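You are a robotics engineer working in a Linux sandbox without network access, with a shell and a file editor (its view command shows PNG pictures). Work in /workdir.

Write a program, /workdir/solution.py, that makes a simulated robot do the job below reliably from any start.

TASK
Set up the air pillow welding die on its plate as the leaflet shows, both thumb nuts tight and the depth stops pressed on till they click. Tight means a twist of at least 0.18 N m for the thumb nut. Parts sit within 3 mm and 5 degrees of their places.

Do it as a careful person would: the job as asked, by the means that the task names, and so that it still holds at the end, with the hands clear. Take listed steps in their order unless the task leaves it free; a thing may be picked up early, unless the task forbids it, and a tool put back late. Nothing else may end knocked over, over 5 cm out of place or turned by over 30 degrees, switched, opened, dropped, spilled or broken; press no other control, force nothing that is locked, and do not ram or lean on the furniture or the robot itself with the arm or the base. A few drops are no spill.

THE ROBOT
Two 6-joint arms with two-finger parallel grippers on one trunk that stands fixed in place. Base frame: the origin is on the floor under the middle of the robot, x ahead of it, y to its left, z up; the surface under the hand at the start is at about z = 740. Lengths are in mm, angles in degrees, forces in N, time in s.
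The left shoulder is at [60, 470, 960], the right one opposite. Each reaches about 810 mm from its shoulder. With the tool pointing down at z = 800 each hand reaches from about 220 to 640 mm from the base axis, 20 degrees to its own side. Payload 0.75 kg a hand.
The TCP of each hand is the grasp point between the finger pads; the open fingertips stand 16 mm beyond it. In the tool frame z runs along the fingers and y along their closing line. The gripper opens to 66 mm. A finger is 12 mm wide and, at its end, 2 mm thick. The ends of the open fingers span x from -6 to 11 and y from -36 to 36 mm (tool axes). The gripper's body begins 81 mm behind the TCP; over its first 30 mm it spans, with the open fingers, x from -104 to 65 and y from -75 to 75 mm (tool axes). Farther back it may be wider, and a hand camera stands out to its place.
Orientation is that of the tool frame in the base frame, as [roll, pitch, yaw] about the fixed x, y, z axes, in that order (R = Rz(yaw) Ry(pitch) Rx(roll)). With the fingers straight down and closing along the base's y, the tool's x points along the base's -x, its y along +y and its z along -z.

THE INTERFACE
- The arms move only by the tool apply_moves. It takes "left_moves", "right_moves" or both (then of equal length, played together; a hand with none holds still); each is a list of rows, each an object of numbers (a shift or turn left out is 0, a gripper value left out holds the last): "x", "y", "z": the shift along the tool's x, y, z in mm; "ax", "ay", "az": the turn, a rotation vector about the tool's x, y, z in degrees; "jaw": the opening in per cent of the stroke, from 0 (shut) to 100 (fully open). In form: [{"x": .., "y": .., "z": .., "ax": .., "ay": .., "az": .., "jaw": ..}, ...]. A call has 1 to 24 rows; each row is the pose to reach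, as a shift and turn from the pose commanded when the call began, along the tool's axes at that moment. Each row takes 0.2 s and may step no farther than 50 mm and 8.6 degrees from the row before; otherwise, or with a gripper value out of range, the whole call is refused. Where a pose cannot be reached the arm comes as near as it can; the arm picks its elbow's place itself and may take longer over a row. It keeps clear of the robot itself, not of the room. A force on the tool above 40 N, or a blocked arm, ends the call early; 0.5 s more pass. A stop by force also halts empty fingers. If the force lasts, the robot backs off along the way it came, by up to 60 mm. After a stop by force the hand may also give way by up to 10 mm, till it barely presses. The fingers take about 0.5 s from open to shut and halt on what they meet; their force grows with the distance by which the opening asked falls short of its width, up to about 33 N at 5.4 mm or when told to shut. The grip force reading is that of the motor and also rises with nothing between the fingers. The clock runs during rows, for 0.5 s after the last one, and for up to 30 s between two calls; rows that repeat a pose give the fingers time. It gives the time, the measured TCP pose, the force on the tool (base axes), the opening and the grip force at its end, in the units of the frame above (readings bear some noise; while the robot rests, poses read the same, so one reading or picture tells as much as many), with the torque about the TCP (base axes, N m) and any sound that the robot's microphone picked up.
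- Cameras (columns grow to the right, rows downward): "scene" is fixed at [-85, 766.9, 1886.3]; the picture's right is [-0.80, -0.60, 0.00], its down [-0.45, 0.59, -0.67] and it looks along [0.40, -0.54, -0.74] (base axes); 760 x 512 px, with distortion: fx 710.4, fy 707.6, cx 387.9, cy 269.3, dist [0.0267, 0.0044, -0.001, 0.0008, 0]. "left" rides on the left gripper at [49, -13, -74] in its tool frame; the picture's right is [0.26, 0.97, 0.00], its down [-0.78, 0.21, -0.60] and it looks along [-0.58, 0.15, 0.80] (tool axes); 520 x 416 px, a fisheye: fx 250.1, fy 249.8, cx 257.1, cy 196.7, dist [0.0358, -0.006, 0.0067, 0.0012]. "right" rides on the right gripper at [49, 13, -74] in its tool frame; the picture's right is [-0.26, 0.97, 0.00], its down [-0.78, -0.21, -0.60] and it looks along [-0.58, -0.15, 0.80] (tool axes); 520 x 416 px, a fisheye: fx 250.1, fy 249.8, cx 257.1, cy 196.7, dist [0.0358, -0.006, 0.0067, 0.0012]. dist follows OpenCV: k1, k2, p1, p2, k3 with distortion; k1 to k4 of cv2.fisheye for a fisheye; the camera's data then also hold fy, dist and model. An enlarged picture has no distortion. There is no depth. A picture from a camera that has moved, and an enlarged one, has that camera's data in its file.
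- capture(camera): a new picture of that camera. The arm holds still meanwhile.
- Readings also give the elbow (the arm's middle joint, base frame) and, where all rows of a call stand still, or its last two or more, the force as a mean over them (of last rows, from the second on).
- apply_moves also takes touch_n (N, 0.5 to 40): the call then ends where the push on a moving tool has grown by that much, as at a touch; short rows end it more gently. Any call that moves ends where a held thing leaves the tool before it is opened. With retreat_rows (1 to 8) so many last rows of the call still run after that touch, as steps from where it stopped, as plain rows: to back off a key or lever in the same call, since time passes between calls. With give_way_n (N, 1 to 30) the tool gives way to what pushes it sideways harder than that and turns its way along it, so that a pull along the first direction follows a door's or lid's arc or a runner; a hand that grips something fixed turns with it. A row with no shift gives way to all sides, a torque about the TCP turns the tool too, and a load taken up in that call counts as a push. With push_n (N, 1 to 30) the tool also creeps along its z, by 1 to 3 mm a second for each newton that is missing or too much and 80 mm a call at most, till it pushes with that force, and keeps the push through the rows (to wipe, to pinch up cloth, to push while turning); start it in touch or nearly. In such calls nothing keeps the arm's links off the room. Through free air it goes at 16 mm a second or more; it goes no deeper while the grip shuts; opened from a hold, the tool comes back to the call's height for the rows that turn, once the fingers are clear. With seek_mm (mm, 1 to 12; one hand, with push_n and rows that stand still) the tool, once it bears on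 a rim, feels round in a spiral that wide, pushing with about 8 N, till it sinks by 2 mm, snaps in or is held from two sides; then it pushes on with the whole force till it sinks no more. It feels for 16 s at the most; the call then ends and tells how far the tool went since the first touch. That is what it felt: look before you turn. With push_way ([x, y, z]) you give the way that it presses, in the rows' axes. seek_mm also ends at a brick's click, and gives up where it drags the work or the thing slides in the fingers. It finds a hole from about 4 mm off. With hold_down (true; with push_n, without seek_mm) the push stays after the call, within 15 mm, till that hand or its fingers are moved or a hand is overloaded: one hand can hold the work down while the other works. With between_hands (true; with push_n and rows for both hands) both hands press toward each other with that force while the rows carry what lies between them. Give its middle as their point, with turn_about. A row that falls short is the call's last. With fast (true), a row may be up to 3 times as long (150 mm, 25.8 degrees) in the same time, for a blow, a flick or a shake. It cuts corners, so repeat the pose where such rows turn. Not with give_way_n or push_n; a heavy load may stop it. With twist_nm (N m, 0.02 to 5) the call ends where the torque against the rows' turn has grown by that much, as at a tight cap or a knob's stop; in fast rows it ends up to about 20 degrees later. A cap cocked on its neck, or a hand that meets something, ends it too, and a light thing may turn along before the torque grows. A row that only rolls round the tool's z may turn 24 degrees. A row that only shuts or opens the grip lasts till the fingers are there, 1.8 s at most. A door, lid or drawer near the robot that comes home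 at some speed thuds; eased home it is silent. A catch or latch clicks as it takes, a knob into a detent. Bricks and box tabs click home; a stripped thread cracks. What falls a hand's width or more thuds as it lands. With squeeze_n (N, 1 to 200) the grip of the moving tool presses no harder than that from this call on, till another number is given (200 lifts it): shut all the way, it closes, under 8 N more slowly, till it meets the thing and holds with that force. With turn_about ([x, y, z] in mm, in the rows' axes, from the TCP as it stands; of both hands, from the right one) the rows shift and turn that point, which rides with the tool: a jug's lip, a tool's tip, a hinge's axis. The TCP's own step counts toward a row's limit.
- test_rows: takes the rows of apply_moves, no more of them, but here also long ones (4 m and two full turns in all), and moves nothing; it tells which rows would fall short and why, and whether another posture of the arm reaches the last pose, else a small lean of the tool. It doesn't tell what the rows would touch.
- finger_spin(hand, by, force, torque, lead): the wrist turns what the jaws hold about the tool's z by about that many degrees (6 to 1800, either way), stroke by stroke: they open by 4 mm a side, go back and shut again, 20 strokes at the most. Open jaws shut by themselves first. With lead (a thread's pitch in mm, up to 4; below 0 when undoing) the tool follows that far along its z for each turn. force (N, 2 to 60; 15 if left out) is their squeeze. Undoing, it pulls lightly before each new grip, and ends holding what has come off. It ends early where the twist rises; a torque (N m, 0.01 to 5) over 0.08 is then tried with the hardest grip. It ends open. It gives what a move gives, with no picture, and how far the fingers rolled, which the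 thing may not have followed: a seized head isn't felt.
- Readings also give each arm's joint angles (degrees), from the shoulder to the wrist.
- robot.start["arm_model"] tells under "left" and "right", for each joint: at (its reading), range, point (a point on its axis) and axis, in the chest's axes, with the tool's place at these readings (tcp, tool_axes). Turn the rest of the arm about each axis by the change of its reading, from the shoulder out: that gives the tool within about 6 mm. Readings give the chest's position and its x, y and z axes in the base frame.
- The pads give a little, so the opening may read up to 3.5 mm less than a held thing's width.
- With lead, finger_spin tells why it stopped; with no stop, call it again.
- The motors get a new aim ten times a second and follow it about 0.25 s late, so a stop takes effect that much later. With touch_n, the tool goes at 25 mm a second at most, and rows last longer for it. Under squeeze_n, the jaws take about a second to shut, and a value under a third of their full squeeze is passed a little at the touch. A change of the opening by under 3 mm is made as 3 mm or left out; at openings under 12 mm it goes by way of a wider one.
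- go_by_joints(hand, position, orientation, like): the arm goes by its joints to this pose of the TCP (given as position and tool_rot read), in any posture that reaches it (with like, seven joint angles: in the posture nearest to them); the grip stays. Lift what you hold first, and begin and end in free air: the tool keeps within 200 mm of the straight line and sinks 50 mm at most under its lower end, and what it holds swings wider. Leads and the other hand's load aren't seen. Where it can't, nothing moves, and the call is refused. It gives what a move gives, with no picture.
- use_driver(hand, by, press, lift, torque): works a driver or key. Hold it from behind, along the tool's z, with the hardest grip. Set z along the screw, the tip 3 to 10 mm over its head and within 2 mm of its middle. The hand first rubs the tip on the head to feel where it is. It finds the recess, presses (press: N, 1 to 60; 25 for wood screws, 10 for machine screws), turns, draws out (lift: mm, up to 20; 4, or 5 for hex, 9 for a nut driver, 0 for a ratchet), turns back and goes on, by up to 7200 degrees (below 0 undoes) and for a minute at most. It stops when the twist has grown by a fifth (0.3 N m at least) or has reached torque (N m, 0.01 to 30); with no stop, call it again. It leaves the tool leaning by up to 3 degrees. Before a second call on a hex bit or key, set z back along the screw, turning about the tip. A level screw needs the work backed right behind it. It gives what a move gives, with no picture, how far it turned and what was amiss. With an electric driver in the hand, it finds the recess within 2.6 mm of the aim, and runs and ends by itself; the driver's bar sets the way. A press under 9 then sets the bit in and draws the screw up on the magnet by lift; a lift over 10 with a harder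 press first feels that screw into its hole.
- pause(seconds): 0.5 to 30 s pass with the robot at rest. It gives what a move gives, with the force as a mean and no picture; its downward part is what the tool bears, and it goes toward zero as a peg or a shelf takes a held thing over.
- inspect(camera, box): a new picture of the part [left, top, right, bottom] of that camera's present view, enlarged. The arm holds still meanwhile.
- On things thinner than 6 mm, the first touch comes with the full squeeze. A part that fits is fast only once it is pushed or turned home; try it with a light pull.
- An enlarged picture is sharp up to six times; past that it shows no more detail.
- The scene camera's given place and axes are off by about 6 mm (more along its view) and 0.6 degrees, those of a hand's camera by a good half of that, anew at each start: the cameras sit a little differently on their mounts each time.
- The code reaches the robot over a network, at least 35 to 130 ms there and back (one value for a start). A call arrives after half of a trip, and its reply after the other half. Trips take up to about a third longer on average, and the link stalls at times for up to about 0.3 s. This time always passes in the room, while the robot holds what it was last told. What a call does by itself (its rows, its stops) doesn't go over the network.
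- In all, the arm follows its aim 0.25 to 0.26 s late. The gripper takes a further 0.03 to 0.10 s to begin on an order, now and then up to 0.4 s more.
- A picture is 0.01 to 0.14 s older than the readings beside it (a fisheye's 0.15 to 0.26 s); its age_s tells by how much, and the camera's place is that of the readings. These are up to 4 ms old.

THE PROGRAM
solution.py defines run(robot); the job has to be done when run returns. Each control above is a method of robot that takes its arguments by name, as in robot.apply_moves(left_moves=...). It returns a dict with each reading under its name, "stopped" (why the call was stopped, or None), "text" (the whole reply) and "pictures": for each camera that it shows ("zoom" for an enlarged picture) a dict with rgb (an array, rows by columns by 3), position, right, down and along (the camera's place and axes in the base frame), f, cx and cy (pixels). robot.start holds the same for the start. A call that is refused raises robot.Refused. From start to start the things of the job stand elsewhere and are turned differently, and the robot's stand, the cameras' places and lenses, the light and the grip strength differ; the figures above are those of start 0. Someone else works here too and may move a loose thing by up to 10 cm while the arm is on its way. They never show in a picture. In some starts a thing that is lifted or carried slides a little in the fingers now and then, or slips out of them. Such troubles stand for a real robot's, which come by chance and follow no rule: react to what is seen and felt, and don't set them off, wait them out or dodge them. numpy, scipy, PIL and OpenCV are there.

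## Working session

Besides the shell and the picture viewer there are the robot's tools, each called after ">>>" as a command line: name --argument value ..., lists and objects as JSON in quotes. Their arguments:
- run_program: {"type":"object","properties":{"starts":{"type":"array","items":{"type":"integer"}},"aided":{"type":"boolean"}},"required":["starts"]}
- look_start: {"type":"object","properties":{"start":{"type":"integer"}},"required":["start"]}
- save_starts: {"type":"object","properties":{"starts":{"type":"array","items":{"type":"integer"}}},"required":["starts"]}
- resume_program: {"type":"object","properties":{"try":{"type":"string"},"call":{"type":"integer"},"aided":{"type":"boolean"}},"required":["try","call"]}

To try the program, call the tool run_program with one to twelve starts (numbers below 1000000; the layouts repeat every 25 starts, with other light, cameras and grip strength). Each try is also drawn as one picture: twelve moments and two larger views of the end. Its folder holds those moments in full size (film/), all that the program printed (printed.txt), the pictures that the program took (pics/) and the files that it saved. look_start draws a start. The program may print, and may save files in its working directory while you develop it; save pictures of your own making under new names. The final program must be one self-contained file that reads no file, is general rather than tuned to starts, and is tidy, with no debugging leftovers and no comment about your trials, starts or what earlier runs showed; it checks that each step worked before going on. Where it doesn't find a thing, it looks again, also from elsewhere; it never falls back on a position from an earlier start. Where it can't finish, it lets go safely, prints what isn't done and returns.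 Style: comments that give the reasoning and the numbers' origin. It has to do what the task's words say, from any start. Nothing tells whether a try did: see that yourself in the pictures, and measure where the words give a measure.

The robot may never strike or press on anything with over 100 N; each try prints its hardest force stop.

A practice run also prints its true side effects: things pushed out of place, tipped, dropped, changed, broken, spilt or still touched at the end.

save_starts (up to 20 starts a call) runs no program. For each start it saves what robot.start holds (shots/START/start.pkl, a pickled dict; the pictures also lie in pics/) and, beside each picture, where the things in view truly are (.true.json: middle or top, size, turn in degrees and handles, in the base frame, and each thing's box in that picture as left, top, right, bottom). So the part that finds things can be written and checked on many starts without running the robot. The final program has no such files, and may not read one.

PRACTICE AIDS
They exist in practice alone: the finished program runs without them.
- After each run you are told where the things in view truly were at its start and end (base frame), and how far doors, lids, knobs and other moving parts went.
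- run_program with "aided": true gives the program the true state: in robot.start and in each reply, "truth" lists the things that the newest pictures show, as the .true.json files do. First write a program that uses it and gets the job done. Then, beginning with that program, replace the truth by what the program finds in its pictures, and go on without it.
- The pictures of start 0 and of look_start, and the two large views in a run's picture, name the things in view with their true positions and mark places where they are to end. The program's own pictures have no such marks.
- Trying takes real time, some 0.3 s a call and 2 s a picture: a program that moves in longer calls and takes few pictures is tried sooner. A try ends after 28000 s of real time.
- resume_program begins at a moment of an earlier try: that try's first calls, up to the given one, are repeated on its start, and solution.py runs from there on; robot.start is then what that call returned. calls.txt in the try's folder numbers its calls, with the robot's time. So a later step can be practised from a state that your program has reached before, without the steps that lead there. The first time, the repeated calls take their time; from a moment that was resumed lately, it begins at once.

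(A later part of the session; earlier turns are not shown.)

```bash
cd /workdir && cat src/core.py
```

```text
# ---------------------------------------------------------------- calibration
class Calibration:
    """Kalman filter over each arm's errors and the plate's place, fed by what the hand cameras see.

    Per arm: six joint offsets, the camera's shift and turn on its mount, and a shift of the shoulder.
    The table top at z = 740 fixes the height and the level of the frame.
    """
    ARM = [1.0, 1.2, 1.2, 2, 2, 2] + [3.5] * 3 + [0.35] * 3 + [4] * 3
    AT = {'left': 0, 'right': 15}

    def __init__(self, start):
        self.x = np.zeros(33)
        self.P = np.diag(np.square(self.ARM * 2 + [20, 20, 5]))
        self.mount = {h: inv(read_pose(start, h)) @ View(start['pictures'][h], mat=np.ones(3)).given for h in SIDE}

    def errors(self, hand, x=None):
        return (self.x if x is None else x)[self.AT[hand]:][:15]

    def tip(self, hand, q, x=None):
        e = self.errors(hand, x)
        return pose(p=e[12:]) @ fk(hand, q + e[:6]) @ TIP

    def camera_in_tip(self, hand, x=None):
        return inv(TIP) @ self.mount[hand] @ untwist(self.errors(hand, x)[6:12])

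    def camera(self, hand, q, x=None):
        return self.tip(hand, q, x) @ self.camera_in_tip(hand, x)

    def joints(self, hand, T):
        """Joint readings at which the tip truly is at T."""
        e = self.errors(hand)
        return ik(hand, pose(p=-e[12:]) @ T @ inv(TIP)) - e[:6]

    def plate(self, x=None):
        x = self.x if x is None else x
        return pose(rz(x[32]), (x[30], x[31], TABLE))

    def loosen_plate(self, mm, degrees):
        self.P[30:, 30:] += np.diag(np.square([mm, mm, degrees]))

    def slope(self, model, x):
        back = inv(model(x))
        return np.stack([twist(back @ model(x + 0.01 * e)) / 0.01 for e in np.eye(len(x))], 1)

    def doubt(self, model, noise):
        """Covariance of the pose that `model` predicts, with the `noise` that no parameter explains."""
        J = self.slope(model, self.x)
        return J @ self.P @ J.T + np.diag(np.square(noise))

    def learn(self, model, noise, seen, cov):
        """Takes in a pose that was fitted with doubt(model, noise) as its prior."""
        x = self.x
        for _ in range(2):
            J = self.slope(model, x)
            S = J @ self.P @ J.T + np.diag(np.square(noise))
            K = self.P @ J.T @ np.linalg.inv(S)
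            x = self.x + K @ (twist(inv(model(x)) @ seen) + J @ (x - self.x))
        w, V = np.linalg.eigh(S - cov)
        self.x, self.P = x, self.P - K @ (V * np.maximum(w, 0)) @ V.T @ K.T


# ---------------------------------------------------------------- arms
class Trouble(Exception):
    """A step did not work out."""


class Arm:
    """One arm, moved by the true pose of the middle of its fingertips."""
    GIVE = np.array([0.72, 0.24, 0.22, 0.7, 0.7, 2.0])  # degrees by which each joint yields to 1 N m

    def __init__(self, rig, hand):
        self.rig, self.hand, self.cal = rig, hand, rig.cal
        self.aim = self.goal = self.q
        self.mat = self.lens = self.load = None
        self.force = np.zeros(3)

    def joints_at(self, T):
        """The pose reading resolves the joints more finely than their own readings do."""
        coarse, fine = read_q(self.rig.reading, self.hand), ik(self.hand, T)
        return fine if np.abs(fine - coarse).max() < 2 else coarse

    @property
    def q(self):
        return self.joints_at(read_pose(self.rig.reading, self.hand))

    @property
    def tip(self):
        return self.cal.tip(self.hand, self.q)

    @property
    def width(self):
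        return self.rig.reading[self.hand + '_width']

    def sag(self, q):
        """Degrees by which the joints yield to the weight of arm and load, and to the work that the tip pushes on."""
        at = lambda q: (fk(self.hand, q) @ TIP)[:3, 3] / 1000
        levers = np.array([at(q + 0.01 * e) - at(q) for e in np.eye(6)]) / np.radians(0.01)
        upper = UPPER @ [np.cos(np.radians(q[1])), np.sin(np.radians(q[1]))]
        fore = FORE * np.cos(np.radians(q[1] + q[2] - 90))
        # The hand weighs like 0.25 kg at the tip, and the links add their own share.
        weight = 9.81 * (0.25 + (self.load.mass if self.load else 0))
        links = [0, 0.0031 * upper + 0.0016 * fore - 0.18, 0.0015 * fore - 0.08, 0, 0, 0]
        return links - self.GIVE * (levers @ (self.force + [0, 0, weight]))

    def play(self, q):
        """Degrees by which friction lets each joint rest to either side of that; the shoulder's grows with its load."""
        return np.array([0.24, 0.33 + 0.35 * abs(self.sag(q)[1]), 0.32, 0.08, 0.08, 0.22])

    def joints_for(self, T):
        q = self.cal.joints(self.hand, T)
        if np.isnan(q).any():
            raise Trouble('a pose is out of reach')
        return q

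    def send(self, aim):
        T = fk(self.hand, aim)
        try:
            reply = self.rig.call('go_by_joints', hand=self.hand, position=T[:3, 3].tolist(),
                                  orientation=Rot.from_matrix(T[:3, :3]).as_euler('xyz', degrees=True).tolist(),
                                  like=np.insert(aim, 2, 0).tolist())
        except Trouble:  # a wide turn of the wrist is refused
            return self.rows(self.between(self.aim, aim, 45))
        return self.sent(aim, reply)

    def between(self, a, b, pace):
        """Joint angles from a to b, in rows of at most `pace` mm and 8 degrees."""
        poses = [fk(self.hand, q) for q in np.linspace(a, b, 9)]
        steps = np.array([twist(inv(P) @ Q) for P, Q in zip(poses, poses[1:])]).reshape(-1, 2, 3)
        count = 8 * (np.linalg.norm(steps, axis=2) / [pace, 8]).max()
        return list(np.linspace(a, b, int(count) + 2)[1:])

    def sent(self, aim, reply):
        self.aim = aim
        if reply['stopped']:
            self.aim = self.goal = self.q
        return self.checked(reply)

    def checked(self, reply):
        if self.load and self.width < 2.5:  # the thinnest part, a rule's blade, reads 5.6 mm
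            kind, self.load = self.load.kind, None
            raise Trouble(f'a {kind} has slipped out of the fingers')
        return reply

    def rows(self, aims, jaw=None, **options):
        """Plays joint angles as rows, in calls short enough to turn the tool by less than half a turn."""
        while True:
            back, rows = inv(fk(self.hand, self.aim)), []
            for aim in aims[:22]:
                rows.append(dict(zip(('x', 'y', 'z', 'ax', 'ay', 'az'), twist(back @ fk(self.hand, aim)).round(3).tolist())))
                if jaw is not None:
                    rows[-1]['jaw'] = jaw
            reply = self.sent(aim, self.rig.call('apply_moves', **{self.hand + '_moves': rows}, **options))
            aims = aims[22:]
            if reply['stopped'] or not len(aims):
                return reply

    def go(self, T):
        """Goes to T, aiming beyond it by what sag and friction will take away."""
        self.goal = goal = self.joints_for(T)
        self.force = np.zeros(3)
        return self.send(goal - self.sag(goal) + (self.play(goal) + [0, 0, 0.18, 0, 0, 0.08]) * np.clip((goal - self.q) / 0.3, -1, 1))

    def step(self, T, gain=0.8):
        """A short move to T: each joint's aim takes up its slack, then adds the way and most of the last miss."""
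        q, goal = self.q, self.joints_for(T)
        d = goal - self.goal + gain * (self.goal - q)
        way = np.sign(d) * (np.abs(d) > 0.03)
        self.goal = goal
        self.send(self.aim + way * np.maximum(0.87 * self.play(q) + way * (q - self.aim - self.sag(q)), 0) + d)
        return self.rest()

    def glide(self, stops, pace=4):
        """Moves through stops, each a pose and a force to push with there.

        Every joint takes up its slack in a row of its own before it has to move, or the tip would swerve.
        """
        aims, here = [self.aim], self.q - self.sag(self.q)
        for T, self.force in stops:
            self.goal = self.joints_for(T)
            there = self.goal - self.sag(self.goal)
            slack = self.play(self.goal) * np.clip((there - here) / 0.1, -1, 1)
            aims += self.between(aims[-1], here + slack, 45) + self.between(here + slack, there + slack, pace)
            here = there
        return self.rows(aims[1:] + aims[-1:])

    def miss(self, T, points=np.zeros((1, 3))):
        """How far the worst of some points of the tip frame is from its place: sideways, and too high."""
        d = move(self.tip, points) - move(T, points)
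        return np.linalg.norm(d[:, :2], axis=1).max(), d[:, 2].mean()

    def settle(self, T, sideways, height, points=np.zeros((1, 3)), tries=12):
        for _ in range(tries):
            off, high = self.miss(T, points)
            if off < sideways and abs(high) < height:
                return True
            self.step(T)
            sideways *= 1.04
        return False

    def jaws(self, opening, **options):
        return self.rows([self.aim], jaw=float(np.clip(opening / 0.66, 0, 100)), **options)

    def roll(self, spin, **options):
        """Turns the wrist alone to the angle `spin`, in rows of under 24 degrees."""
        self.goal = np.r_[self.goal[:5], spin]
        count = int(abs(spin - self.aim[5]) / 23.5) + 1
        return self.rows(np.linspace(self.aim, np.r_[self.aim[:5], spin], count + 1)[1:], **options)

    def rest(self):
        return self.checked(self.rig.call('pause', seconds=0.5))  # the joints are still coming to rest when a move returns

    def look(self, at=None, size=0):
        """The whole picture, or an enlarged one of `size` mm around the point `at`, with the camera's true pose."""
        if at is None:
            time.sleep(0.3)  # a fisheye's picture is up to 0.26 s old
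            picture = self.rig.call('capture', camera=self.hand)['pictures'][self.hand]
            mat = table_colour(picture['rgb'])
            self.mat, self.lens = self.mat if mat is None else mat, picture
        else:
            whole = View(self.lens, self.cal.camera(self.hand, self.q), self.mat)
            half = np.clip(size * whole.f[0] / np.linalg.norm(at - whole.pose[:3, 3]) / 2, 44, 200)
            u, v = np.clip(whole.project(at), half, np.array(whole.rgb.shape[1::-1]) - half)
            box = [int(u - half), int(v - half), int(u + half), int(v + half)]
            picture = self.rig.call('inspect', camera=self.hand, box=box)['pictures']['zoom']
        view = View(picture, mat=self.mat)
        view.hand, view.width = self.hand, self.width
        view.q = self.joints_at(view.given @ inv(self.cal.mount[self.hand]))
        return self.rig.place(view)


def fingers(tip, width):
    return [(FINGERS[s], tip @ pose(p=(0, s * width / 2, 0))) for s in (-1, 1)]


class Rig:
    def __init__(self, robot):
        self.robot, self.reading, self.clicked = robot, robot.start, False
        self.cal = Calibration(robot.start)
        self.arms = {h: Arm(self, h) for h in SIDE}

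    def call(self, name, **options):
        try:
            reply = getattr(self.robot, name)(**options)
        except self.robot.Refused as refusal:
            raise Trouble(f'the robot refused a move: {refusal}') from None
        if 'left_position' in reply:
            self.reading = reply
        self.clicked |= any(sound in str(reply.get('heard')) for sound in ('snap', 'click'))
        return reply

    def place(self, view):
        """Gives a view the pose that the calibration now holds for it."""
        view.tip = self.cal.tip(view.hand, view.q)
        view.pose = view.tip @ self.cal.camera_in_tip(view.hand)
        view.fingers = fingers(view.tip, view.width)
        return view

    def see_fingers(self, view):
        """The fingertips in the picture tell how the camera sits on its mount."""
        model, noise = (lambda x: inv(self.cal.camera_in_tip(view.hand, x))), [0.3, 0.2, 0.3, 0.15, 0.15, 0.15]
        self.place(view)
        group = [(pieces[:1], T) for pieces, T in fingers(np.eye(4), view.width)]
        view.fingers = [(pieces[1:], T) for pieces, T in view.fingers]
        fit = fit_pose([view], group, view.tip, self.cal.doubt(model, noise), spans=(24, 12, 6, 3, 2))
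        if fit.share > 0.5:
            self.cal.learn(model, noise, inv(view.pose) @ fit.T, fit.cov)
        return fit

    def see_plate(self, views, group, others=()):
        """Fits the plate, with what is on it, to pictures from one pose and learns from that."""
        first = views[0]
        model = lambda x: inv(self.cal.camera(first.hand, first.q, x)) @ self.cal.plate(x)
        noise = [0.5, 0.5, 0.6, 0.1, 0.1, 0.1]
        for view in views:
            self.place(view)
        doubt = self.cal.doubt(model, noise)
        spans = (25, 16, 10, 6, 3, 2) if np.trace(doubt[:3, :3]) > 25 else (8, 4, 2, 2)
        fit = fit_pose(views, group, self.cal.plate(), doubt, others, spans)
        if fit.share > 0.5 and fit.count > 40:
            seen = inv(first.pose) @ fit.T
            self.cal.learn(model, noise, seen, fit.cov)
            for view in views:
                self.place(view)
            fit.T = first.pose @ seen
        return fit
```

```bash
cd /workdir && cat src/job1.py src/job2.py
```

```text
# ---------------------------------------------------------------- finding things
CELL = 2.0


def clear_of(view, bodies=()):
    """The pixels in which neither the fingers nor any of the bodies show."""
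    mask = np.ones(view.rgb.shape[:2], np.uint8)
    for pieces, T in view.fingers + list(bodies):
        for p in pieces:
            a, b = p.points[p.edges[:, 0]], p.points[p.edges[:, 1]]
            points = move(T, np.vstack([a + (b - a) * k for k in np.linspace(0, 1, 6)]))
            uv = view.project(points[(points - view.pose[:3, 3]) @ view.pose[:3, 2] > 0])
            if len(uv):
                cv2.fillConvexPoly(mask, cv2.convexHull(uv.astype(np.int32)), 0)
    return cv2.erode(mask, np.ones((7, 7)))


def votes(views, P, ignored=()):
    """For each material, in how many views each of the points P shows it, apart from the bodies to be ignored."""
    total = {}
    for view in views:
        uv = view.project(P).astype(np.float32)
        sample = lambda image: cv2.remap(image.astype(np.float32), uv[..., 0], uv[..., 1], cv2.INTER_LINEAR)
        weight = view.inside(uv) * sample(clear_of(view, ignored)) * (np.linalg.norm(P - view.pose[:3, 3], axis=-1) < 480)
        like = likeness(view.rgb * view.gain)
        like['green'] *= view.rgb[..., 1] * view.gain[1] > 0.45  # the robot's black parts mirror the mat dimly
        for name, image in like.items():
            total[name] = total.get(name, 0) + weight * sample(image)
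    return total


def best_views(views, point, count=3):
    """The views that show a point nearest and clear of the fingers."""
    def worth(view):
        uv = view.project(point + np.array([[0, 0, 0], [12, 0, 0], [-12, 0, 0], [0, 12, 0], [0, -12, 0], [0, 0, 20]]))
        uv = uv[view.inside(uv, 8)].astype(int)
        return clear_of(view)[uv[:, 1], uv[:, 0]].sum() / np.linalg.norm(point - view.pose[:3, 3])
    return sorted(views, key=worth, reverse=True)[:count]


def resting(kind, down):
    """A part's pose when it lies on its own direction `down`, with the middle of its footprint at the origin."""
    axis = np.cross(down, [0, 0, -1]) + [1e-9, 0, 0]
    R = rotm(np.degrees(np.arctan2(np.hypot(*down[:2]), -down[2])) * unit(axis))
    P = CLOUDS[kind] @ R.T
    return pose(R, -np.r_[(P.min(0) + P.max(0))[:2] / 2, P[:, 2].min()])


# The faces of each part's hull that it can come to lie on when it topples.
TOPPLED = {kind: [resting(kind, down) for down in faces] for kind, faces in {
    'corner': [(-1, 0, 0), (0, -1, 0), (26, 0, 5), (0, 26, 5), (-26, -26, 23), (0, 0, 1)],
    'long': [(0, 26, 5)], 'short': [(0, 26, 5)], 'bar': [(0, 1, 0)],
    'ring': [(1, 0, 0)], 'button': [(1, 0, 0)], 'nut': [(1, 0, 0), (0, 0, 1)], 'stop': [(1, 0, 0), (0, 0, 1)]}.items()}


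def upright(T):
    return T[2, 2] > 0.8


def at_rest(kind, T):
    """Whether a part lies on the mat and leans on nothing: then its middle is as low as in one of its rests."""
    z = move(T, CLOUDS[kind])[:, 2] - TABLE
    return abs(z.min()) < 4 and any(abs(z.mean() - z.min() - move(rest, CLOUDS[kind])[:, 2].mean()) < 2
                                    for rest in [np.eye(4)] + TOPPLED[kind])


def spun(kind, T, angle):
    """A part's pose after a turn about the vertical through its middle."""
    middle = move(T, CLOUDS[kind].mean(0))
    return pose(rz(angle), middle) @ pose(p=-middle) @ T


class Part:
    """A loose part, with how well it matched the pictures."""
    def __init__(self, kind, T, share=1.0, count=0):
        self.kind, self.T, self.share, self.count = kind, T, share, count


class Blob:
    """Neighbouring cells over a floor that show one colour from all sides."""
    def __init__(self, colour, cells, floor):
        (x, y), (a, b), angle = cv2.minAreaRect(cells.astype(np.float32))
        self.colour, self.middle, self.size = colour, np.array([x, y, floor]), len(cells)
        self.length, self.angle = max(a, b), angle + 90 * (b > a)

    def may_be(self, kind):
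        return COLOUR[kind] == self.colour and self.length < 1.3 * np.ptp(CLOUDS[kind], axis=0).max() + 25

    def rests(self, kind, rests):
        """Guesses at a part that lies on the blob's floor in one of its rests."""
        for rest in rests:
            length = np.ptp(move(rest, CLOUDS[kind])[:, :2], axis=0).max()
            span = LIKE_AFTER.get(kind, 1) if abs(rest[2, 2]) > 0.8 else 360
            for turn in range(0, span * (self.length > 0.6 * length - 6), 45 if length < 60 else 180):
                T = pose(rz(self.angle + turn), self.middle)
                yield kind, rest, T, looseness(T)

    def tumbles(self, kind, views, others, relief):
        """Guesses at a part that lies anyhow: poses in which it fills the space that shows its colour in all views.

        They climb there by random steps, each from a random start.
        """
        centre = CLOUDS[kind].mean(0)
        points = CHANCE.choice(CLOUDS[kind], 100) - centre
        radius = np.linalg.norm(points, axis=1).max()
        corner, side = np.r_[self.middle[:2] - 1.5 * radius - 20, TABLE - 2], int(1.5 * radius + 20)
        P = corner + CELL * np.moveaxis(np.indices((side, side, 45)), 0, -1)
        flat = P.reshape(side, -1, 3)
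        seen = votes(views, flat, [body for body in others if body[0][0].colour == self.colour != 'pale'])
        worth = (2 * seen[self.colour] - sum(seen.values())).reshape(P.shape[:3])
        worth[P[..., 2] < relief.top[2][relief.cells(P.reshape(-1, 3))].reshape(worth.shape) - 4] = -len(views)

        def rate(R, p):
            voxels = np.rint((points @ R.transpose(0, 2, 1) + p[:, None] - corner) / CELL).astype(int)
            return worth[tuple(np.clip(voxels, 0, np.array(worth.shape) - 1).T)].mean(0)

        if radius > 40:  # a long part runs along the blob
            R = Rot.from_euler('ZYX', CHANCE.uniform(-1, 1, (300, 3)) * [8, 25, 180] + [self.angle, 0, 0], degrees=True)
        else:
            R = Rot.random(300, CHANCE)
        R, p = R.as_matrix(), self.middle + [0, 0, 10] + CHANCE.normal(0, 5, (300, 3))
        rating = rate(R, p)
        for step in np.geomspace(7, 0.7, 150):
            turn = CHANCE.normal(0, step, (300, 3)) / [min(radius, 20), radius, radius]
            R1, p1 = R @ Rot.from_rotvec(turn).as_matrix(), p + CHANCE.normal(0, step / 2, (300, 3))
            better = rate(R1, p1) > rating
            R[better], p[better] = R1[better], p1[better]
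            rating[better] = rate(R[better], p[better])
        chosen, axes = [], slice(0 if kind == 'corner' else 2, 3)
        for i in np.argsort(-rating)[:np.count_nonzero(rating > 0.3)]:
            if len(chosen) < 10 and all(np.abs(R[i][:, axes] - R[j][:, axes]).max() > 0.35 for j in chosen):
                chosen.append(i)
                yield kind, pose(p=-centre), pose(R[i], p[i]), [5, 5, 5, 12, 12, 12]


def identify(views, guesses, others):
    """Of the guesses, the part that explains most of the outline seen, and explains it best."""
    best = Part(None, None, 0.0)
    for kind, rest, T, sigma in guesses:
        fit = fit_pose(views, [(SHAPES[kind], rest)], T, sigma, others, (10, 5, 3, 2))
        if fit.count > 15 and fit.count * fit.share ** 2 > best.count * best.share ** 2:
            best = Part(kind, fit.T @ rest, fit.share, fit.count)
    return best


def looseness(T):
    """How far a part may be from a pose guessed for it: the mat holds it level, the plate's pins and pockets don't."""
    return [8, 8, 0.7, 0.3, 0.3, 12] if T[2, 3] < TABLE + 5 else [8, 8, 3, 5, 5, 12]


# ---------------------------------------------------------------- planning
class Relief:
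    """The height of all that stands on the table, also widened by some safety margins."""
    CORNER, SIZE = np.array([100.0, -700.0]), (450, 700)

    def __init__(self, bodies, clutter=None):
        top = np.full(self.SIZE, TABLE, np.float32) if clutter is None else clutter.copy()
        for kind, T in bodies:
            P = move(T, CLOUDS[kind])
            np.maximum.at(top, self.cells(P), P[:, 2].astype(np.float32))
        self.top = {r: cv2.dilate(top, cv2.getStructuringElement(cv2.MORPH_ELLIPSE, (r + 1, r + 1))) for r in (2, 6, 12, 24)}

    @classmethod
    def cells(cls, P):
        return tuple(np.clip(np.rint((P[..., :2] - cls.CORNER) / CELL).astype(int), 0, np.array(cls.SIZE) - 1).T)

    @classmethod
    def grid(cls):
        return np.stack(np.meshgrid(*map(np.arange, cls.SIZE), indexing='ij'), -1) * CELL + cls.CORNER

    def gap(self, P, margin):
        return (P[:, 2] - self.top[margin][self.cells(P)]).min()


def hand_points(width):
    shift = {s: np.array([0, s * width / 2, 0]) for s in (-1, 1)}
    return (np.vstack([FINGER_CLOUD[s] + shift[s] for s in shift]),
            np.vstack([ROOT_CLOUD[s] + shift[s] for s in shift] + [BODY_CLOUD]))


class Hold:
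    """A way to hold a part: the tip's pose in the part's frame, the width there, what it costs extra, and by how
    much wider the fingers come. A rough hold is only good for bringing the part to a free spot of the mat."""
    def __init__(self, T, width, extra=0.0, spare=14, rough=False):
        self.T, self.width, self.extra, self.spare, self.rough = T, width, extra, spare, rough
        self.tilt = round(np.degrees(np.arctan2(T[0, 2], -T[2, 2])))  # dev


def holds(height, width, tilts, azimuth=0):
    return [Hold(pose(tool(azimuth, tilt), (0, 0, height + abs(tilt) / 15)), width) for tilt in tilts]


def holds_for_lying(kind):
    """Across a round part at any slant, and, only to bring it nearer, over its two ends."""
    radius, _, length = CLOUDS[kind].max(0)
    slants = (50, 70, 90, 110, 130, 140, -40, -50, -70, -90, -110, -130)
    return ([Hold(pose(tool(0, slant), (0, 0, length / 2 + 1)) @ pose(p=(0, 0, 2.5)), 2 * radius) for slant in slants]
            + [Hold(inv(TOPPLED[kind][0]) @ hold.T, length, 1) for hold in holds(radius - 3.5, 0, (0, 24, -24, 44, 50), 90)])


def rough_holds(kind, T):
    """Holds from above on a part that lies anyhow: across where it is narrowest, near its middle and far down if may be."""
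    P = move(T, CLOUDS[kind])
    widths = np.array([np.ptp(P @ rz(a)[:, 1]) for a in range(0, 180, 5)])
    narrow = 5 * np.flatnonzero((widths < 50) & (widths < np.minimum(np.roll(widths, 1), np.roll(widths, -1)) + 0.15))
    for azimuth in narrow[::len(narrow) // 19 + 1]:
        frame = pose(rz(azimuth), P.mean(0))
        Q, back = move(inv(frame), P), inv(T) @ frame
        for share in (0, 0.15, -0.15, 0.3, -0.3):
            x = share * np.ptp(Q[:, 0])
            slab = Q[abs(Q[:, 0] - x) < 5]
            for i, z in enumerate(np.arange(slab[:, 2].min() + 3, slab[:, 2].max() - 3.5, 4.5)):
                y = slab[slab[:, 2] > z, 1]
                for turn, tilt, spare in product((0, 180), (0, 20, -20, 40, 50, 53), (14, 7)):
                    # A little chance keeps a hold that has failed from being tried over and over.
                    extra = 0.7 * i + abs(share) * 6 + abs(x) * MASS[kind] / 5 + abs(tilt) / 25 + 14 / spare + CHANCE.random()
                    tip = pose(tool(turn, tilt), (x, (y.min() + y.max()) / 2, z + abs(tilt) / 15))
                    yield Hold(back @ tip, np.ptp(y), extra, spare, True)


MASS = {'corner': 0.13, 'long': 0.5, 'short': 0.23, 'ring': 0.07, 'button': 0.04, 'bar': 0.08, 'nut': 0.01, 'stop': 0.01}  # kg
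HOVER = 55  # a part this high clears the others, which are 34 mm high at most, by 21 mm
TILTS = (0, 8, -8, 16, -16, 24, -24, 32, -32, 38, 44, 50, 53)  # beyond these the hand's body would meet the table
# The fingertips reach well down a part, so that it may slide a little and still be held.
HOLDS = {
    'corner': [Hold(pose(tool(a, t), (1.4, 1.4, 19)), 6, abs(t) / 16) for a in (135, -45) for t in TILTS[:7]],
    'long': holds(14, 6, TILTS), 'short': holds(14, 6, TILTS), 'bar': holds(3, 20, TILTS), 'nut': holds(3, 25, TILTS),
    'ring': holds(7, 30, TILTS), 'button': holds(7, 18, TILTS) + holds(12, 18, TILTS[-2:]),
    'stop': holds(7, 18, TILTS) + holds(11, 18, TILTS[-2:]),
}
LYING_HOLDS = {kind: holds_for_lying(kind) for kind in HOLDS if kind not in LIKE_AFTER}
# The shut fingertips, 10 mm wide, with their lower edge on a ridge.
PRESSES = [Hold(pose(tool(0, t), (0, 0, 0)) @ pose(p=(-5 * np.sign(t), 0, 0)), 0) for t in TILTS]


def like_turns(kind, T):
    """The turns after which a part at T looks as before. Lying, the two tubes are also the same end for end."""
    if kind in LIKE_AFTER or abs(T[2, 2]) > 0.8:
        return np.array([pose(rz(a)) for a in range(0, 360, LIKE_AFTER.get(kind, 10))])
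    ends = [np.eye(4)] + [pose(rx(180), (0, 0, 26))] * (kind in ('ring', 'button'))
    return np.array([end @ pose(rz(a)) for end in ends for a in (0, 180)])


class Step:
    """A part's pose over its seat: tipped by `angle` towards `way`, about the point `pivot` mm along that way,
    which is shifted along it and raised. The hand pushes along the way and downward with so many newtons."""
    def __init__(self, way, pivot, angle, shift, height, along=0.0, down=0.0):
        way = unit(np.r_[way[:2], 0.0])
        self.T = pose(rotm(angle * np.cross([0, 0, 1], way)), (pivot + shift) * way + [0, 0, height]) @ pose(p=-pivot * way)
        self.angle, self.force = angle, along * way - [0, 0, down]


PIN_TOP = {'ring': 10, 'button': 12, 'stop': 12, 'bar': 21, 'nut': 11}  # over the seat


def way_in(kind, hand, seat):
    """The stages by which a part goes onto its seat. Each is a list of steps, the first of which is in free air.

    Pockets and holes are square-edged and only 0.6 to 1 mm wider than what goes in, which is less than the
    arms can hit. So a part comes in tipped and some 2.5 mm off, dips its low edge in, is pushed up against the
    wall or pin and then set level. It is tipped towards the shoulder, since that saves reach.
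    """
    inward = move(inv(seat), SHOULDER[hand])
    across = np.array([0, np.sign(inward[1])])
    stage = lambda way, pivot, *steps: [Step(way, pivot, *step) for step in steps]
    level = (4, 0.5, 1.5, 3, 4), (0, 0.3, 0, 1.5, 5)
    if kind == 'corner':
        return [stage((1, 1), 24, (10, -3.2, 12), (10, -3.2, 3.5, 0, 1.5), (10, 0.5, 3, 4, 1.5), *level)]
    if kind in ('long', 'short'):  # lengthwise first, to get between the corners' walls
        half = CLOUDS[kind][:, 0].max()
        pitch = np.degrees(5.5 / half)
        return [stage((1, 0), half, (pitch, -3.5, 38), (pitch, -3.5, 29.5), (pitch, 1, 29.5, 2), (0, 1, 27, 1, 2), (0, 0, 19)),
                stage(across, 8, (12, -2.5, 12), (12, -2.5, 5, 0, 1.5), (12, 0.5, 4.5, 4, 1.5), *level)]
    top = PIN_TOP[kind]
    on = (15, 2.3, top + 3), (15, 2.3, top - 0.5, 0, 1.5), (15, 0, top - 2, -2.5, 1.5), (5, 0, top - 3, -1.5, 2.5)
    if kind == 'bar':  # between the long rules, onto the stud, then from one side of the stud to the other over the two pins
        return [stage(across, 0, (15, 2.3, 31), *on, (0, 0, 14, -0.5, 1), (0, 0.5, 10, 2), (0, 0.5, 8, 2, 2), (0, -0.5, 7, -3, 2), (0, 0, 0, 0, 4))]
    return [stage(inward, 0, *on, (0, 0, top - 4, -0.5, 3), *[(0, 0, 0, 0, 3)] * (kind in ('ring', 'button')))]


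class Place:
    """Where a part belongs in the plate's frame, and how the part lies there once it is in."""
    def __init__(self, kind, x, y, z, yaw=0):
        self.kind, self.T, self.seat = kind, pose(rz(yaw), (x, y, z)), None
        self.done = False


def leaflet():
    """The places in the leaflet's order."""
    return ([Place('corner', 66 * i, 121 * j, 10, yaw) for i, j, yaw in ((1, 1, 0), (-1, 1, 90), (-1, -1, 180), (1, -1, -90))]
            + [Place('long', 75 * s, 0, 10, -90 * s) for s in (1, -1)]
            + [Place('short', 0, 130 * s, 10, 90 - 90 * s) for s in (1, -1)]
            + [Place('ring', -26, 99, 18)]
            + [Place('button', x, 0, 18) for x in (0, 42, -42)]
            + [Place('bar', 0, y, 18) for y in (55, -55)]
            + [Place('nut', 0, y, 28) for y in (55, -55)]
            + [Place('stop', 50 * s, 156 * s, 18) for s in (1, -1)])


def strain(q):
    """How awkward postures are: a straight elbow or wrist, or a joint near its end."""
    _, shoulder, elbow, roll, pitch, spin = np.moveaxis(q, -1, 0)
    over = lambda x: np.maximum(x, 0)
    fine = (shoulder < 69.2) & (elbow > 32) & (elbow < 170) & (pitch > 7) & (pitch < 120) & (abs(roll) < 165) & (abs(spin) < 165)
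    return np.where(fine, over(shoulder - 65) + over(50 - elbow) / 12 + over(25 - pitch) / 8 + over(abs(spin) - 145) / 10
                    + abs(roll) / 60, np.inf)


class Way:
    """A cost, and the pose of a part at which a grip has it; with a skew, the jaws first turn it by so much to that pose."""
    def __init__(self, cost=np.inf, T=None, skew=0):
        self.cost, self.T, self.skew = cost, T, skew


def cheapest(options):
    return min(options, key=lambda option: option.cost, default=Way())


def opening(hold, skew):
    """The opening to come with; it is wider for a part that lies askew between the fingers."""
    return min(hold.width + hold.spare + 0.8 * abs(skew), 66)


class Planner:
    """Rates grips, each a hand and a hold, on a part among the other things."""
    def __init__(self, cal, relief, kind):
        self.cal, self.relief, self.kind = cal, relief, kind

    def effort(self, hand, hold, poses):
        """What a hold costs, obstacles aside, in each like turn of a part at each of a stack of poses."""
        tips = poses[:, None] @ (like_turns(self.kind, poses[0]) @ hold.T)
        return strain(self.cal.joints(hand, tips)) + np.where(tips[..., 2, 2] < -0.55, 6 * (1 - tips[..., 2, 2] ** 2), np.inf) + hold.extra

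    def crowding(self, hand, tip, width):
        """What it costs to be close to other things, or to be at the end of reach just above."""
        tips, body = (move(tip, P) for P in hand_points(width))
        if self.relief.gap(tips, 2) < 0.5 or self.relief.gap(body, 6) < 6:
            return np.inf
        return (1.0 * (self.relief.gap(tips, 6) < 0.5) + 0.3 * (self.relief.gap(tips, 12) < 0.5)
                + 1.0 * (self.relief.gap(body, 12) < 14) + 0.1 * strain(self.cal.joints(hand, lifted(tip, HOVER))))

    def rate(self, hand, hold, poses, width):
        """The best like turn for a hold in which a part goes through some poses; the way has the first of them."""
        best, efforts = Way(), self.effort(hand, hold, np.array(poses)).mean(0)
        for effort, turn in sorted(zip(efforts, like_turns(self.kind, poses[0])), key=lambda pair: pair[0]):
            if effort >= best.cost:
                break
            cost = effort + max(self.crowding(hand, T @ turn @ hold.T, width) for T in poses)
            best = cheapest([best, Way(cost, poses[0] @ turn)])
        return best

    def ways(self, grips, rate):
        return {grip: way for grip in grips for way in [rate(*grip)] if way.cost < np.inf}

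    def at(self, grips, T, skew=0):
        return self.ways(grips, lambda hand, hold: self.rate(hand, hold, [T], opening(hold, skew)))

    def takes(self, grips, T):
        """Ways to take a part. One that is hard to get at is taken askew, as the jaws turn it when they shut."""
        best = {}
        for skew in (0, 15, -15, 30, -30):
            turned = spun(self.kind, T, skew)
            if skew == 0 or cheapest(best.values()).cost > 7 and self.relief.gap(move(turned, CLOUDS[self.kind]), 2) > -2:
                for grip, way in self.at(grips, turned, skew).items():
                    best[grip] = cheapest([best.get(grip, Way()), Way(way.cost + abs(skew) / 8, way.T, skew)])
        return best

    def rough_takes(self, T):
        """Some of the best ways to take a part anyhow."""
        holds, ways = list(rough_holds(self.kind, T)), {}
        tips = T @ np.array([hold.T for hold in holds]).reshape(-1, 4, 4)
        efforts = [(effort + hold.extra, hand, hold) for hand in SIDE
                   for effort, hold in zip(strain(self.cal.joints(hand, tips)), holds) if effort < np.inf]
        for effort, hand, hold in sorted(efforts, key=lambda entry: entry[0]):
            cost = effort + self.crowding(hand, T @ hold.T, opening(hold, 0)) if len(ways) < 20 else np.inf
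            if cost < np.inf:
                ways[hand, hold] = Way(cost, T)
        return ways

    def seats(self, grips, T):
        """Ways to put a part on a seat, which it enters tipped."""
        tipped = {hand: T @ max(way_in(self.kind, hand, T)[-1][::-1], key=lambda step: step.angle).T for hand in SIDE}
        return self.ways(grips, lambda hand, hold: self.rate(hand, hold, [T, tipped[hand]], hold.width + 7))

    def anywhere(self, grips, spots, near):
        """Ways to set a part down on whichever spot is best, not far from a point."""
        def rate(hand, hold):
            far = np.linalg.norm(spots[:, :3, 3] - near, axis=1) / 300
            order = np.argsort(far + self.effort(hand, hold, spots).min(1))[:8]
            return cheapest(Way(way.cost + far[i], way.T) for i in order for way in [self.rate(hand, hold, [spots[i]], hold.width + 14)])
        return self.ways(grips if len(spots) else [], rate)

    def least(self, ways, spots):
        """For each spot, a lower bound of the cost of a carry between there and one of the ways."""
        return np.min([way.cost + self.effort(*grip, spots).min(1) for grip, way in ways.items()], axis=0)

    def tippings(self, T):
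        """Ways to tip a toppled part back onto its base: the fingertips press on its ridge and draw that over.

        Their pose is on the ridge, with x along it; the way to draw comes with them.
        """
        P, side = move(T, CLOUDS[self.kind]), -T[:2, 2] if T[2, 2] > -0.9 else T[:2, 0]
        side = unit(np.r_[side, 0])
        top = P[P[:, 2] > P[:, 2].max() - 0.6]
        ridge = top[top @ side > (top @ side).max() - 0.6]
        start = pose(rz(np.degrees(np.arctan2(side[1], side[0])) - 90), (ridge.min(0) + ridge.max(0)) / 2 - 1.2 * side)
        height = np.ptp(P[:, 2])
        end = pose(p=height * (1.2 * side - [0, 0, 0.6])) @ start
        planner = Planner(self.cal, self.relief, 'bar')
        grips = [(hand, hold) for hand in SIDE for hold in PRESSES]
        return planner.ways(grips, lambda hand, hold: planner.rate(hand, hold, [start, end], 4)), side, height


class Carry:
    """A grip with its ways at the start and at the end."""
    def __init__(self, grip, take, put):
        (self.hand, self.hold), self.take, self.end, self.cost = grip, take, put.T, take.cost + put.cost


def best_carry(takes, puts):
    return cheapest(Carry(grip, takes[grip], puts[grip]) for grip in takes if grip in puts)
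```

```bash
cd /workdir && cat src/job3.py
```

```text
# ---------------------------------------------------------------- the bench
def alone(kind):
    return [(SHAPES[kind], np.eye(4))]


def stand(hand, x, y, z, azimuth=0, tilt=0):
    """A pose given for the left hand, mirrored for the right one."""
    return pose(tool(azimuth * SIDE[hand], tilt), (x, y * SIDE[hand], z))


def raised(hand, T, height):
    """A tip pose that is higher, and as much nearer to the shoulder as the arm's length calls for."""
    T, inward = lifted(T, height), unit(np.r_[(SHOULDER[hand] - T[:3, 3])[:2], 0])
    while reach(hand, T @ inv(TIP)) > 590:
        T = pose(p=5 * inward) @ T
    return T


NOTHING, NO_FORCE = np.zeros((0, 3)), np.zeros(3)
PARK = (280, 480, 960)
# Stands from which a hand's camera sees the middle of the table, its near edge, and that hand's side of it.
FAR_LOOKS = [(350, 150, 950), (440, 250, 950), (500, 130, 860, -45), (480, 140, 880, -130), (520, 40, 880, -60, 25)]
NEAR_LOOKS = [(380, 130, 860, -60), (330, 100, 860, -150), (280, 60, 880)]
SIDE_LOOKS = [(560, 270, 950), (680, 330, 900, -20, 30), (600, 430, 930, 0, 15), (470, 440, 950), (330, 430, 950),
              (300, 280, 950, 20)]
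# The colours that rule out a part of a colour. Brass mirrors light, so pale does not rule it out.
RIVALS = {'brass': ('green', 'blue', 'red'), 'blue': ('green', 'red'), 'red': ('green', 'blue'),
          'pale': ('green', 'blue', 'red', 'brass')}


class Bench:
    """What stands where, and how the arms get about without touching it."""
    def __init__(self, robot):
        self.rig = Rig(robot)
        self.cal, self.arms = self.rig.cal, self.rig.arms
        self.loose, self.places = [], leaflet()
        self.clutter = self.free = self.home = None

    def bodies(self, skip=None, plate=True):
        return ([(p.kind, p.T) for p in self.loose if p is not skip]
                + [(p.kind, self.cal.plate() @ p.seat) for p in self.places if p.seat is not None and p is not skip]
                + [('plate', self.cal.plate())] * plate)

    def shapes(self, point, skip=None, plate=True):
        """The bodies that may hide something around a point."""
        return [(SHAPES[kind], T) for kind, T in self.bodies(skip, plate) if np.linalg.norm(T[:3, 3] - point) < 300]

    def relief(self, skip=None):
        return Relief(self.bodies(skip), self.clutter)

    def missing(self):
        """The kinds of which fewer are known than the leaflet still calls for."""
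        return [kind for kind in HOLDS if sum(p.kind == kind for p in self.loose)
                < sum(p.kind == kind and p.seat is None for p in self.places)]

    def park(self, but=None):
        for hand, arm in self.arms.items():
            if arm is not but and np.linalg.norm(arm.tip[:3, 3] - stand(hand, *PARK)[:3, 3]) > 30:
                self.follow(arm, stand(hand, *PARK))

    def travel(self, arm, T):
        self.park(but=arm)
        self.follow(arm, T)

    def follow(self, arm, T):
        """Goes to T by the joints, over higher waypoints where the straight way would come too low."""
        relief, here = self.relief(), arm.tip
        points = np.vstack([*hand_points(arm.width), arm.load.points() if arm.load else NOTHING])[::3]

        def clear(a, b):
            qa, qb = arm.joints_for(a), arm.joints_for(b)
            between = np.linspace(qa, qb, int(np.abs(qb - qa).max() / 1.5) + 3)[1:-1]
            return min(relief.gap(move(self.cal.tip(arm.hand, q), points), 12) for q in between) > 12

        for up, down in ((0, 0), (0, 25), (25, 0), (25, 25), (50, 50), (90, 90), (140, 140)):
            stops = [here] + [raised(arm.hand, here, up)] * (up > 0) + [raised(arm.hand, T, down)] * (down > 0) + [T]
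            if clear(stops[up > 0], stops[-1 - (down > 0)]):
                break
        for stop in stops[1:]:
            if (arm.glide([(stop, NO_FORCE)], 25) if arm.load else arm.go(stop))['stopped']:
                raise Trouble('an arm was stopped on its way')

    def hover_over(self, point, sides, height):
        """Brings an open hand over a point, from so many sides in turn; yields its arm each time."""
        relief, points, options = self.relief(), np.vstack(hand_points(66)), []
        for hand in SIDE:
            for azimuth in range(0, 360, 20):
                for tilt in (0, 15, 30, 45):
                    T = pose(tool(azimuth, tilt), point) @ pose(p=(0, 0, -height / np.cos(np.radians(tilt))))
                    cost = strain(self.cal.joints(hand, T)) + tilt / 30
                    if cost < np.inf and relief.gap(move(T, points), 12) > 10:
                        options.append((cost, azimuth, self.arms[hand], T))
        for _ in range(sides):
            if options:
                _, azimuth, arm, T = min(options, key=lambda option: option[0])
                options = [option for option in options if abs(wrap(option[1] - azimuth)) > 70]
                self.travel(arm, T)
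                arm.jaws(66)
                yield arm

    def see_plate(self, views, held=()):
        fit = self.rig.see_plate(views, alone('plate'), self.shapes(self.cal.plate()[:3, 3], plate=False) + list(held))
        note('plate', share=fit.share, count=fit.count, x=self.cal.x.copy())  # dev
        return fit.share > 0.5 and fit.count > 40

    def find_plate(self, view):
        """Searches a picture for a pale rectangle of the plate's size with mat around it."""
        P = np.dstack([Relief.grid()[::3, ::3], np.full((150, 234), TABLE + 16)])
        seen, scores = votes([view], P), []
        offsets = np.stack(np.meshgrid(*[np.arange(-38, 39) * 3 * CELL] * 2, indexing='ij'), -1)
        for yaw in self.cal.x[32] + np.arange(-90, 90, 4):
            out = (np.abs(offsets @ rz(yaw)[:2, :2]) - [100, 172]).max(-1)
            score = sum(cv2.filter2D(image, -1, mask / mask.sum(), borderType=cv2.BORDER_CONSTANT) for image, mask in (
                (seen['pale'] + seen['brass'] - seen['green'], (out < 0) & (out > -40)),
                (seen['green'] - seen['pale'], (out > 0) & (out < 25))))
            scores.append((score.max(), *P[np.unravel_index(score.argmax(), score.shape)][:2], yaw))
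        before = self.cal.x.copy(), self.cal.P.copy()
        self.cal.x[30:] = max(scores)[1:]
        self.cal.P[30:], self.cal.P[:, 30:] = 0, 0
        self.cal.loosen_plate(20, 5)
        if self.see_plate([view]):
            return True
        self.cal.x, self.cal.P = before
        return False

    def orient_plate(self, views):
        """Only the dark boss tells the plate's ends apart."""
        seen = votes(views, move(self.cal.plate(), np.array([[[-26, 99, 24], [26, -99, 24]]])))
        boss = (seen['dark'] - seen['pale'])[0]
        self.cal.x[32] = wrap(self.cal.x[32] + 180 * (boss[0] < boss[1]))

    def calibrate_cameras(self):
        for hand, arm in self.arms.items():
            arm.go(stand(hand, *PARK))
        for arm in self.arms.values():
            arm.jaws(66)
            self.rig.see_fingers(arm.look())
            arm.jaws(20)
            self.rig.see_fingers(arm.look(arm.tip[:3, 3], 60))
            arm.jaws(66)

    def survey(self):
        """Looks at the plate, which also calibrates the arms, and then over all the table."""
        first, views, found = self.home is None, [], False
        near = not first and self.cal.plate()[0, 3] < 450
        self.park()
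        self.cal.loosen_plate(3, 1)
        for hand, arm in self.arms.items():
            arm.jaws(66)
            for look in NEAR_LOOKS * (not first) + FAR_LOOKS + SIDE_LOOKS:
                arm.go(stand(hand, *look))
                views.append(arm.look())
                if look in (NEAR_LOOKS if near else FAR_LOOKS) or not found:
                    found |= self.see_plate(views[-1:]) or not found and self.find_plate(views[-1])
            arm.go(stand(hand, *PARK))
        if not found:
            raise Trouble('the plate is not to be seen')
        views = [self.rig.place(view) for view in views]
        if first:
            self.orient_plate(views)
            self.home = self.cal.plate()
            self.find_standing(views)
        else:
            self.loose = [part for part in self.loose if self.measure(part, best_views(views, part.T[:3, 3]))]
        self.map_clutter(views)
        if self.missing():
            self.find_missing(views)
            self.map_clutter(views)

    def measure(self, part, views):
        """Fits a known part anew; False if it is not there."""
        frame = pose(p=np.r_[part.T[:2, 3], move(part.T, CLOUDS[part.kind])[:, 2].min()])
        rest = inv(frame) @ part.T
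        fit = fit_pose(views, [(SHAPES[part.kind], rest)], frame, looseness(frame), self.shapes(frame[:3, 3], part), (16, 8, 4, 2))
        note('spot', kind=part.kind, T0=part.T, T=fit.T @ rest, share=fit.share, count=fit.count)  # dev
        if fit.share < 0.5 or fit.count < 16:
            return False
        part.T = fit.T @ rest
        return True

    def floor(self):
        """Points all over the mat and the plate, and which of them are on the plate's rim with the label."""
        P = np.dstack([Relief.grid(), np.full(Relief.SIZE, TABLE)])
        x, y, _ = np.moveaxis(move(inv(self.cal.plate()), P), -1, 0)
        on_plate = (abs(x) < 104) & (abs(y) < 176)
        P[on_plate, 2] += 18
        return P, on_plate & (x < -78) & (abs(y) < 95)

    def blobs(self, views, colour, height=4):
        """Patches at a height over the floor that show a colour from all sides and belong to no known part."""
        P, label = self.floor()
        known = self.bodies(plate=False)
        seen = votes(views, P + [0, 0, height], [(SHAPES[kind], T) for kind, T in known if COLOUR[kind] == colour])
        against = sum(seen[rival] for rival in RIVALS[colour]) + seen['pale'] * (P[..., 2] > TABLE)
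        within = (P[..., 0] > 200) & (abs(P[..., 1]) < 660) & (np.min([np.linalg.norm(P - s, axis=-1) for s in SHOULDER.values()], axis=0) < 840)
        mask = (seen[colour] > 1.2) & (against < 0.25 * seen[colour]) & within & (Relief(known).top[6] < P[..., 2] + height - 3)
        mask &= ~(label & (colour == 'brass') & (height < 10))  # the yellow label looks like brass
        mask = cv2.morphologyEx(mask.astype(np.uint8), cv2.MORPH_CLOSE, np.ones((3, 3)))
        number, patches = cv2.connectedComponents(cv2.morphologyEx(mask, cv2.MORPH_OPEN, np.ones((3, 3))))
        cells = sorted((P[patches == i] for i in range(1, number)), key=len, reverse=True)
        return [Blob(colour, c[:, :2], np.median(c[:, 2])) for c in cells if 15 < len(c) < 2500]

    def find_standing(self, views):
        """Finds the parts that stand on the mat, as they all do at first."""
        for blob in [blob for colour in RIVALS for blob in self.blobs(views, colour)]:
            guesses = [guess for kind in HOLDS if blob.may_be(kind) for guess in blob.rests(kind, [np.eye(4)])]
            part = identify(best_views(views, blob.middle), guesses, self.shapes(blob.middle))
            note('blob', colour=blob.colour, at=blob.middle, n=blob.size, found=(part.kind, part.share, part.count))  # dev
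            self.loose += [part] * (part.share > 0.55)

    def find_missing(self, views):
        """Looks closely at whatever may be a missing part: on the floor first, then higher, where it lies on other things."""
        for colour, height in product(RIVALS, (4, 16, 28)):
            wanted = lambda: [kind for kind in self.missing() if COLOUR[kind] == colour]
            for blob in self.blobs(views, colour, height)[:6] if wanted() else []:
                kinds, others = [kind for kind in wanted() if blob.may_be(kind)], self.shapes(blob.middle)
                if not kinds:
                    continue
                close = [arm.look() for arm in self.hover_over(blob.middle, 3, 70 + height)]
                close += best_views(views, blob.middle, 4 - len(close))
                part = identify(close, [guess for kind in kinds for guess in blob.rests(kind, [np.eye(4)] + TOPPLED[kind])], others)
                rested = (part.kind, part.share, part.count)  # dev
                if part.share < 0.85:
                    other = identify(close, [guess for kind in kinds for guess in blob.tumbles(kind, close, others, Relief(self.bodies()))], others)
                    part = other if other.count * other.share ** 2 > 1.25 * part.count * part.share ** 2 else part
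                note('close', colour=colour, height=height, at=blob.middle, n=blob.size, rested=rested, found=(part.kind, part.share, part.count), T=part.T, blob=dict(vars(blob)), views=[v.q for v in close], state=freeze(self))  # dev
                self.loose += [part] * (part.share > 0.45)

    def map_clutter(self, views):
        """Maps the bare mat and the things that are no parts: a spot is taken if no view shows mat there."""
        P = self.floor()[0] + [0, 0, 4]
        seen = votes(views, P)
        self.free = (seen['green'] > 0.5) | (Relief(self.bodies()).top[24] > TABLE + 1)
        other = (sum(seen.values()) > 0.8) & ~self.free & (P[..., 0] > 320) & (np.abs(P[..., 1]) < 560)
        inward = cv2.distanceTransform(cv2.morphologyEx(other.astype(np.uint8), cv2.MORPH_OPEN, np.ones((3, 3))), cv2.DIST_L2, 3)
        # An unknown thing is taken to be as high as a part at its edge, and to rise inward as the leaflet does.
        self.clutter = (TABLE + np.minimum(34 * (inward > 0) + 2.5 * CELL * inward, 300)).astype(np.float32)
        self.clutter[(P[..., 0] < 135) & (abs(P[..., 1]) < 250)] = TABLE + 400  # the robot's own trunk
```

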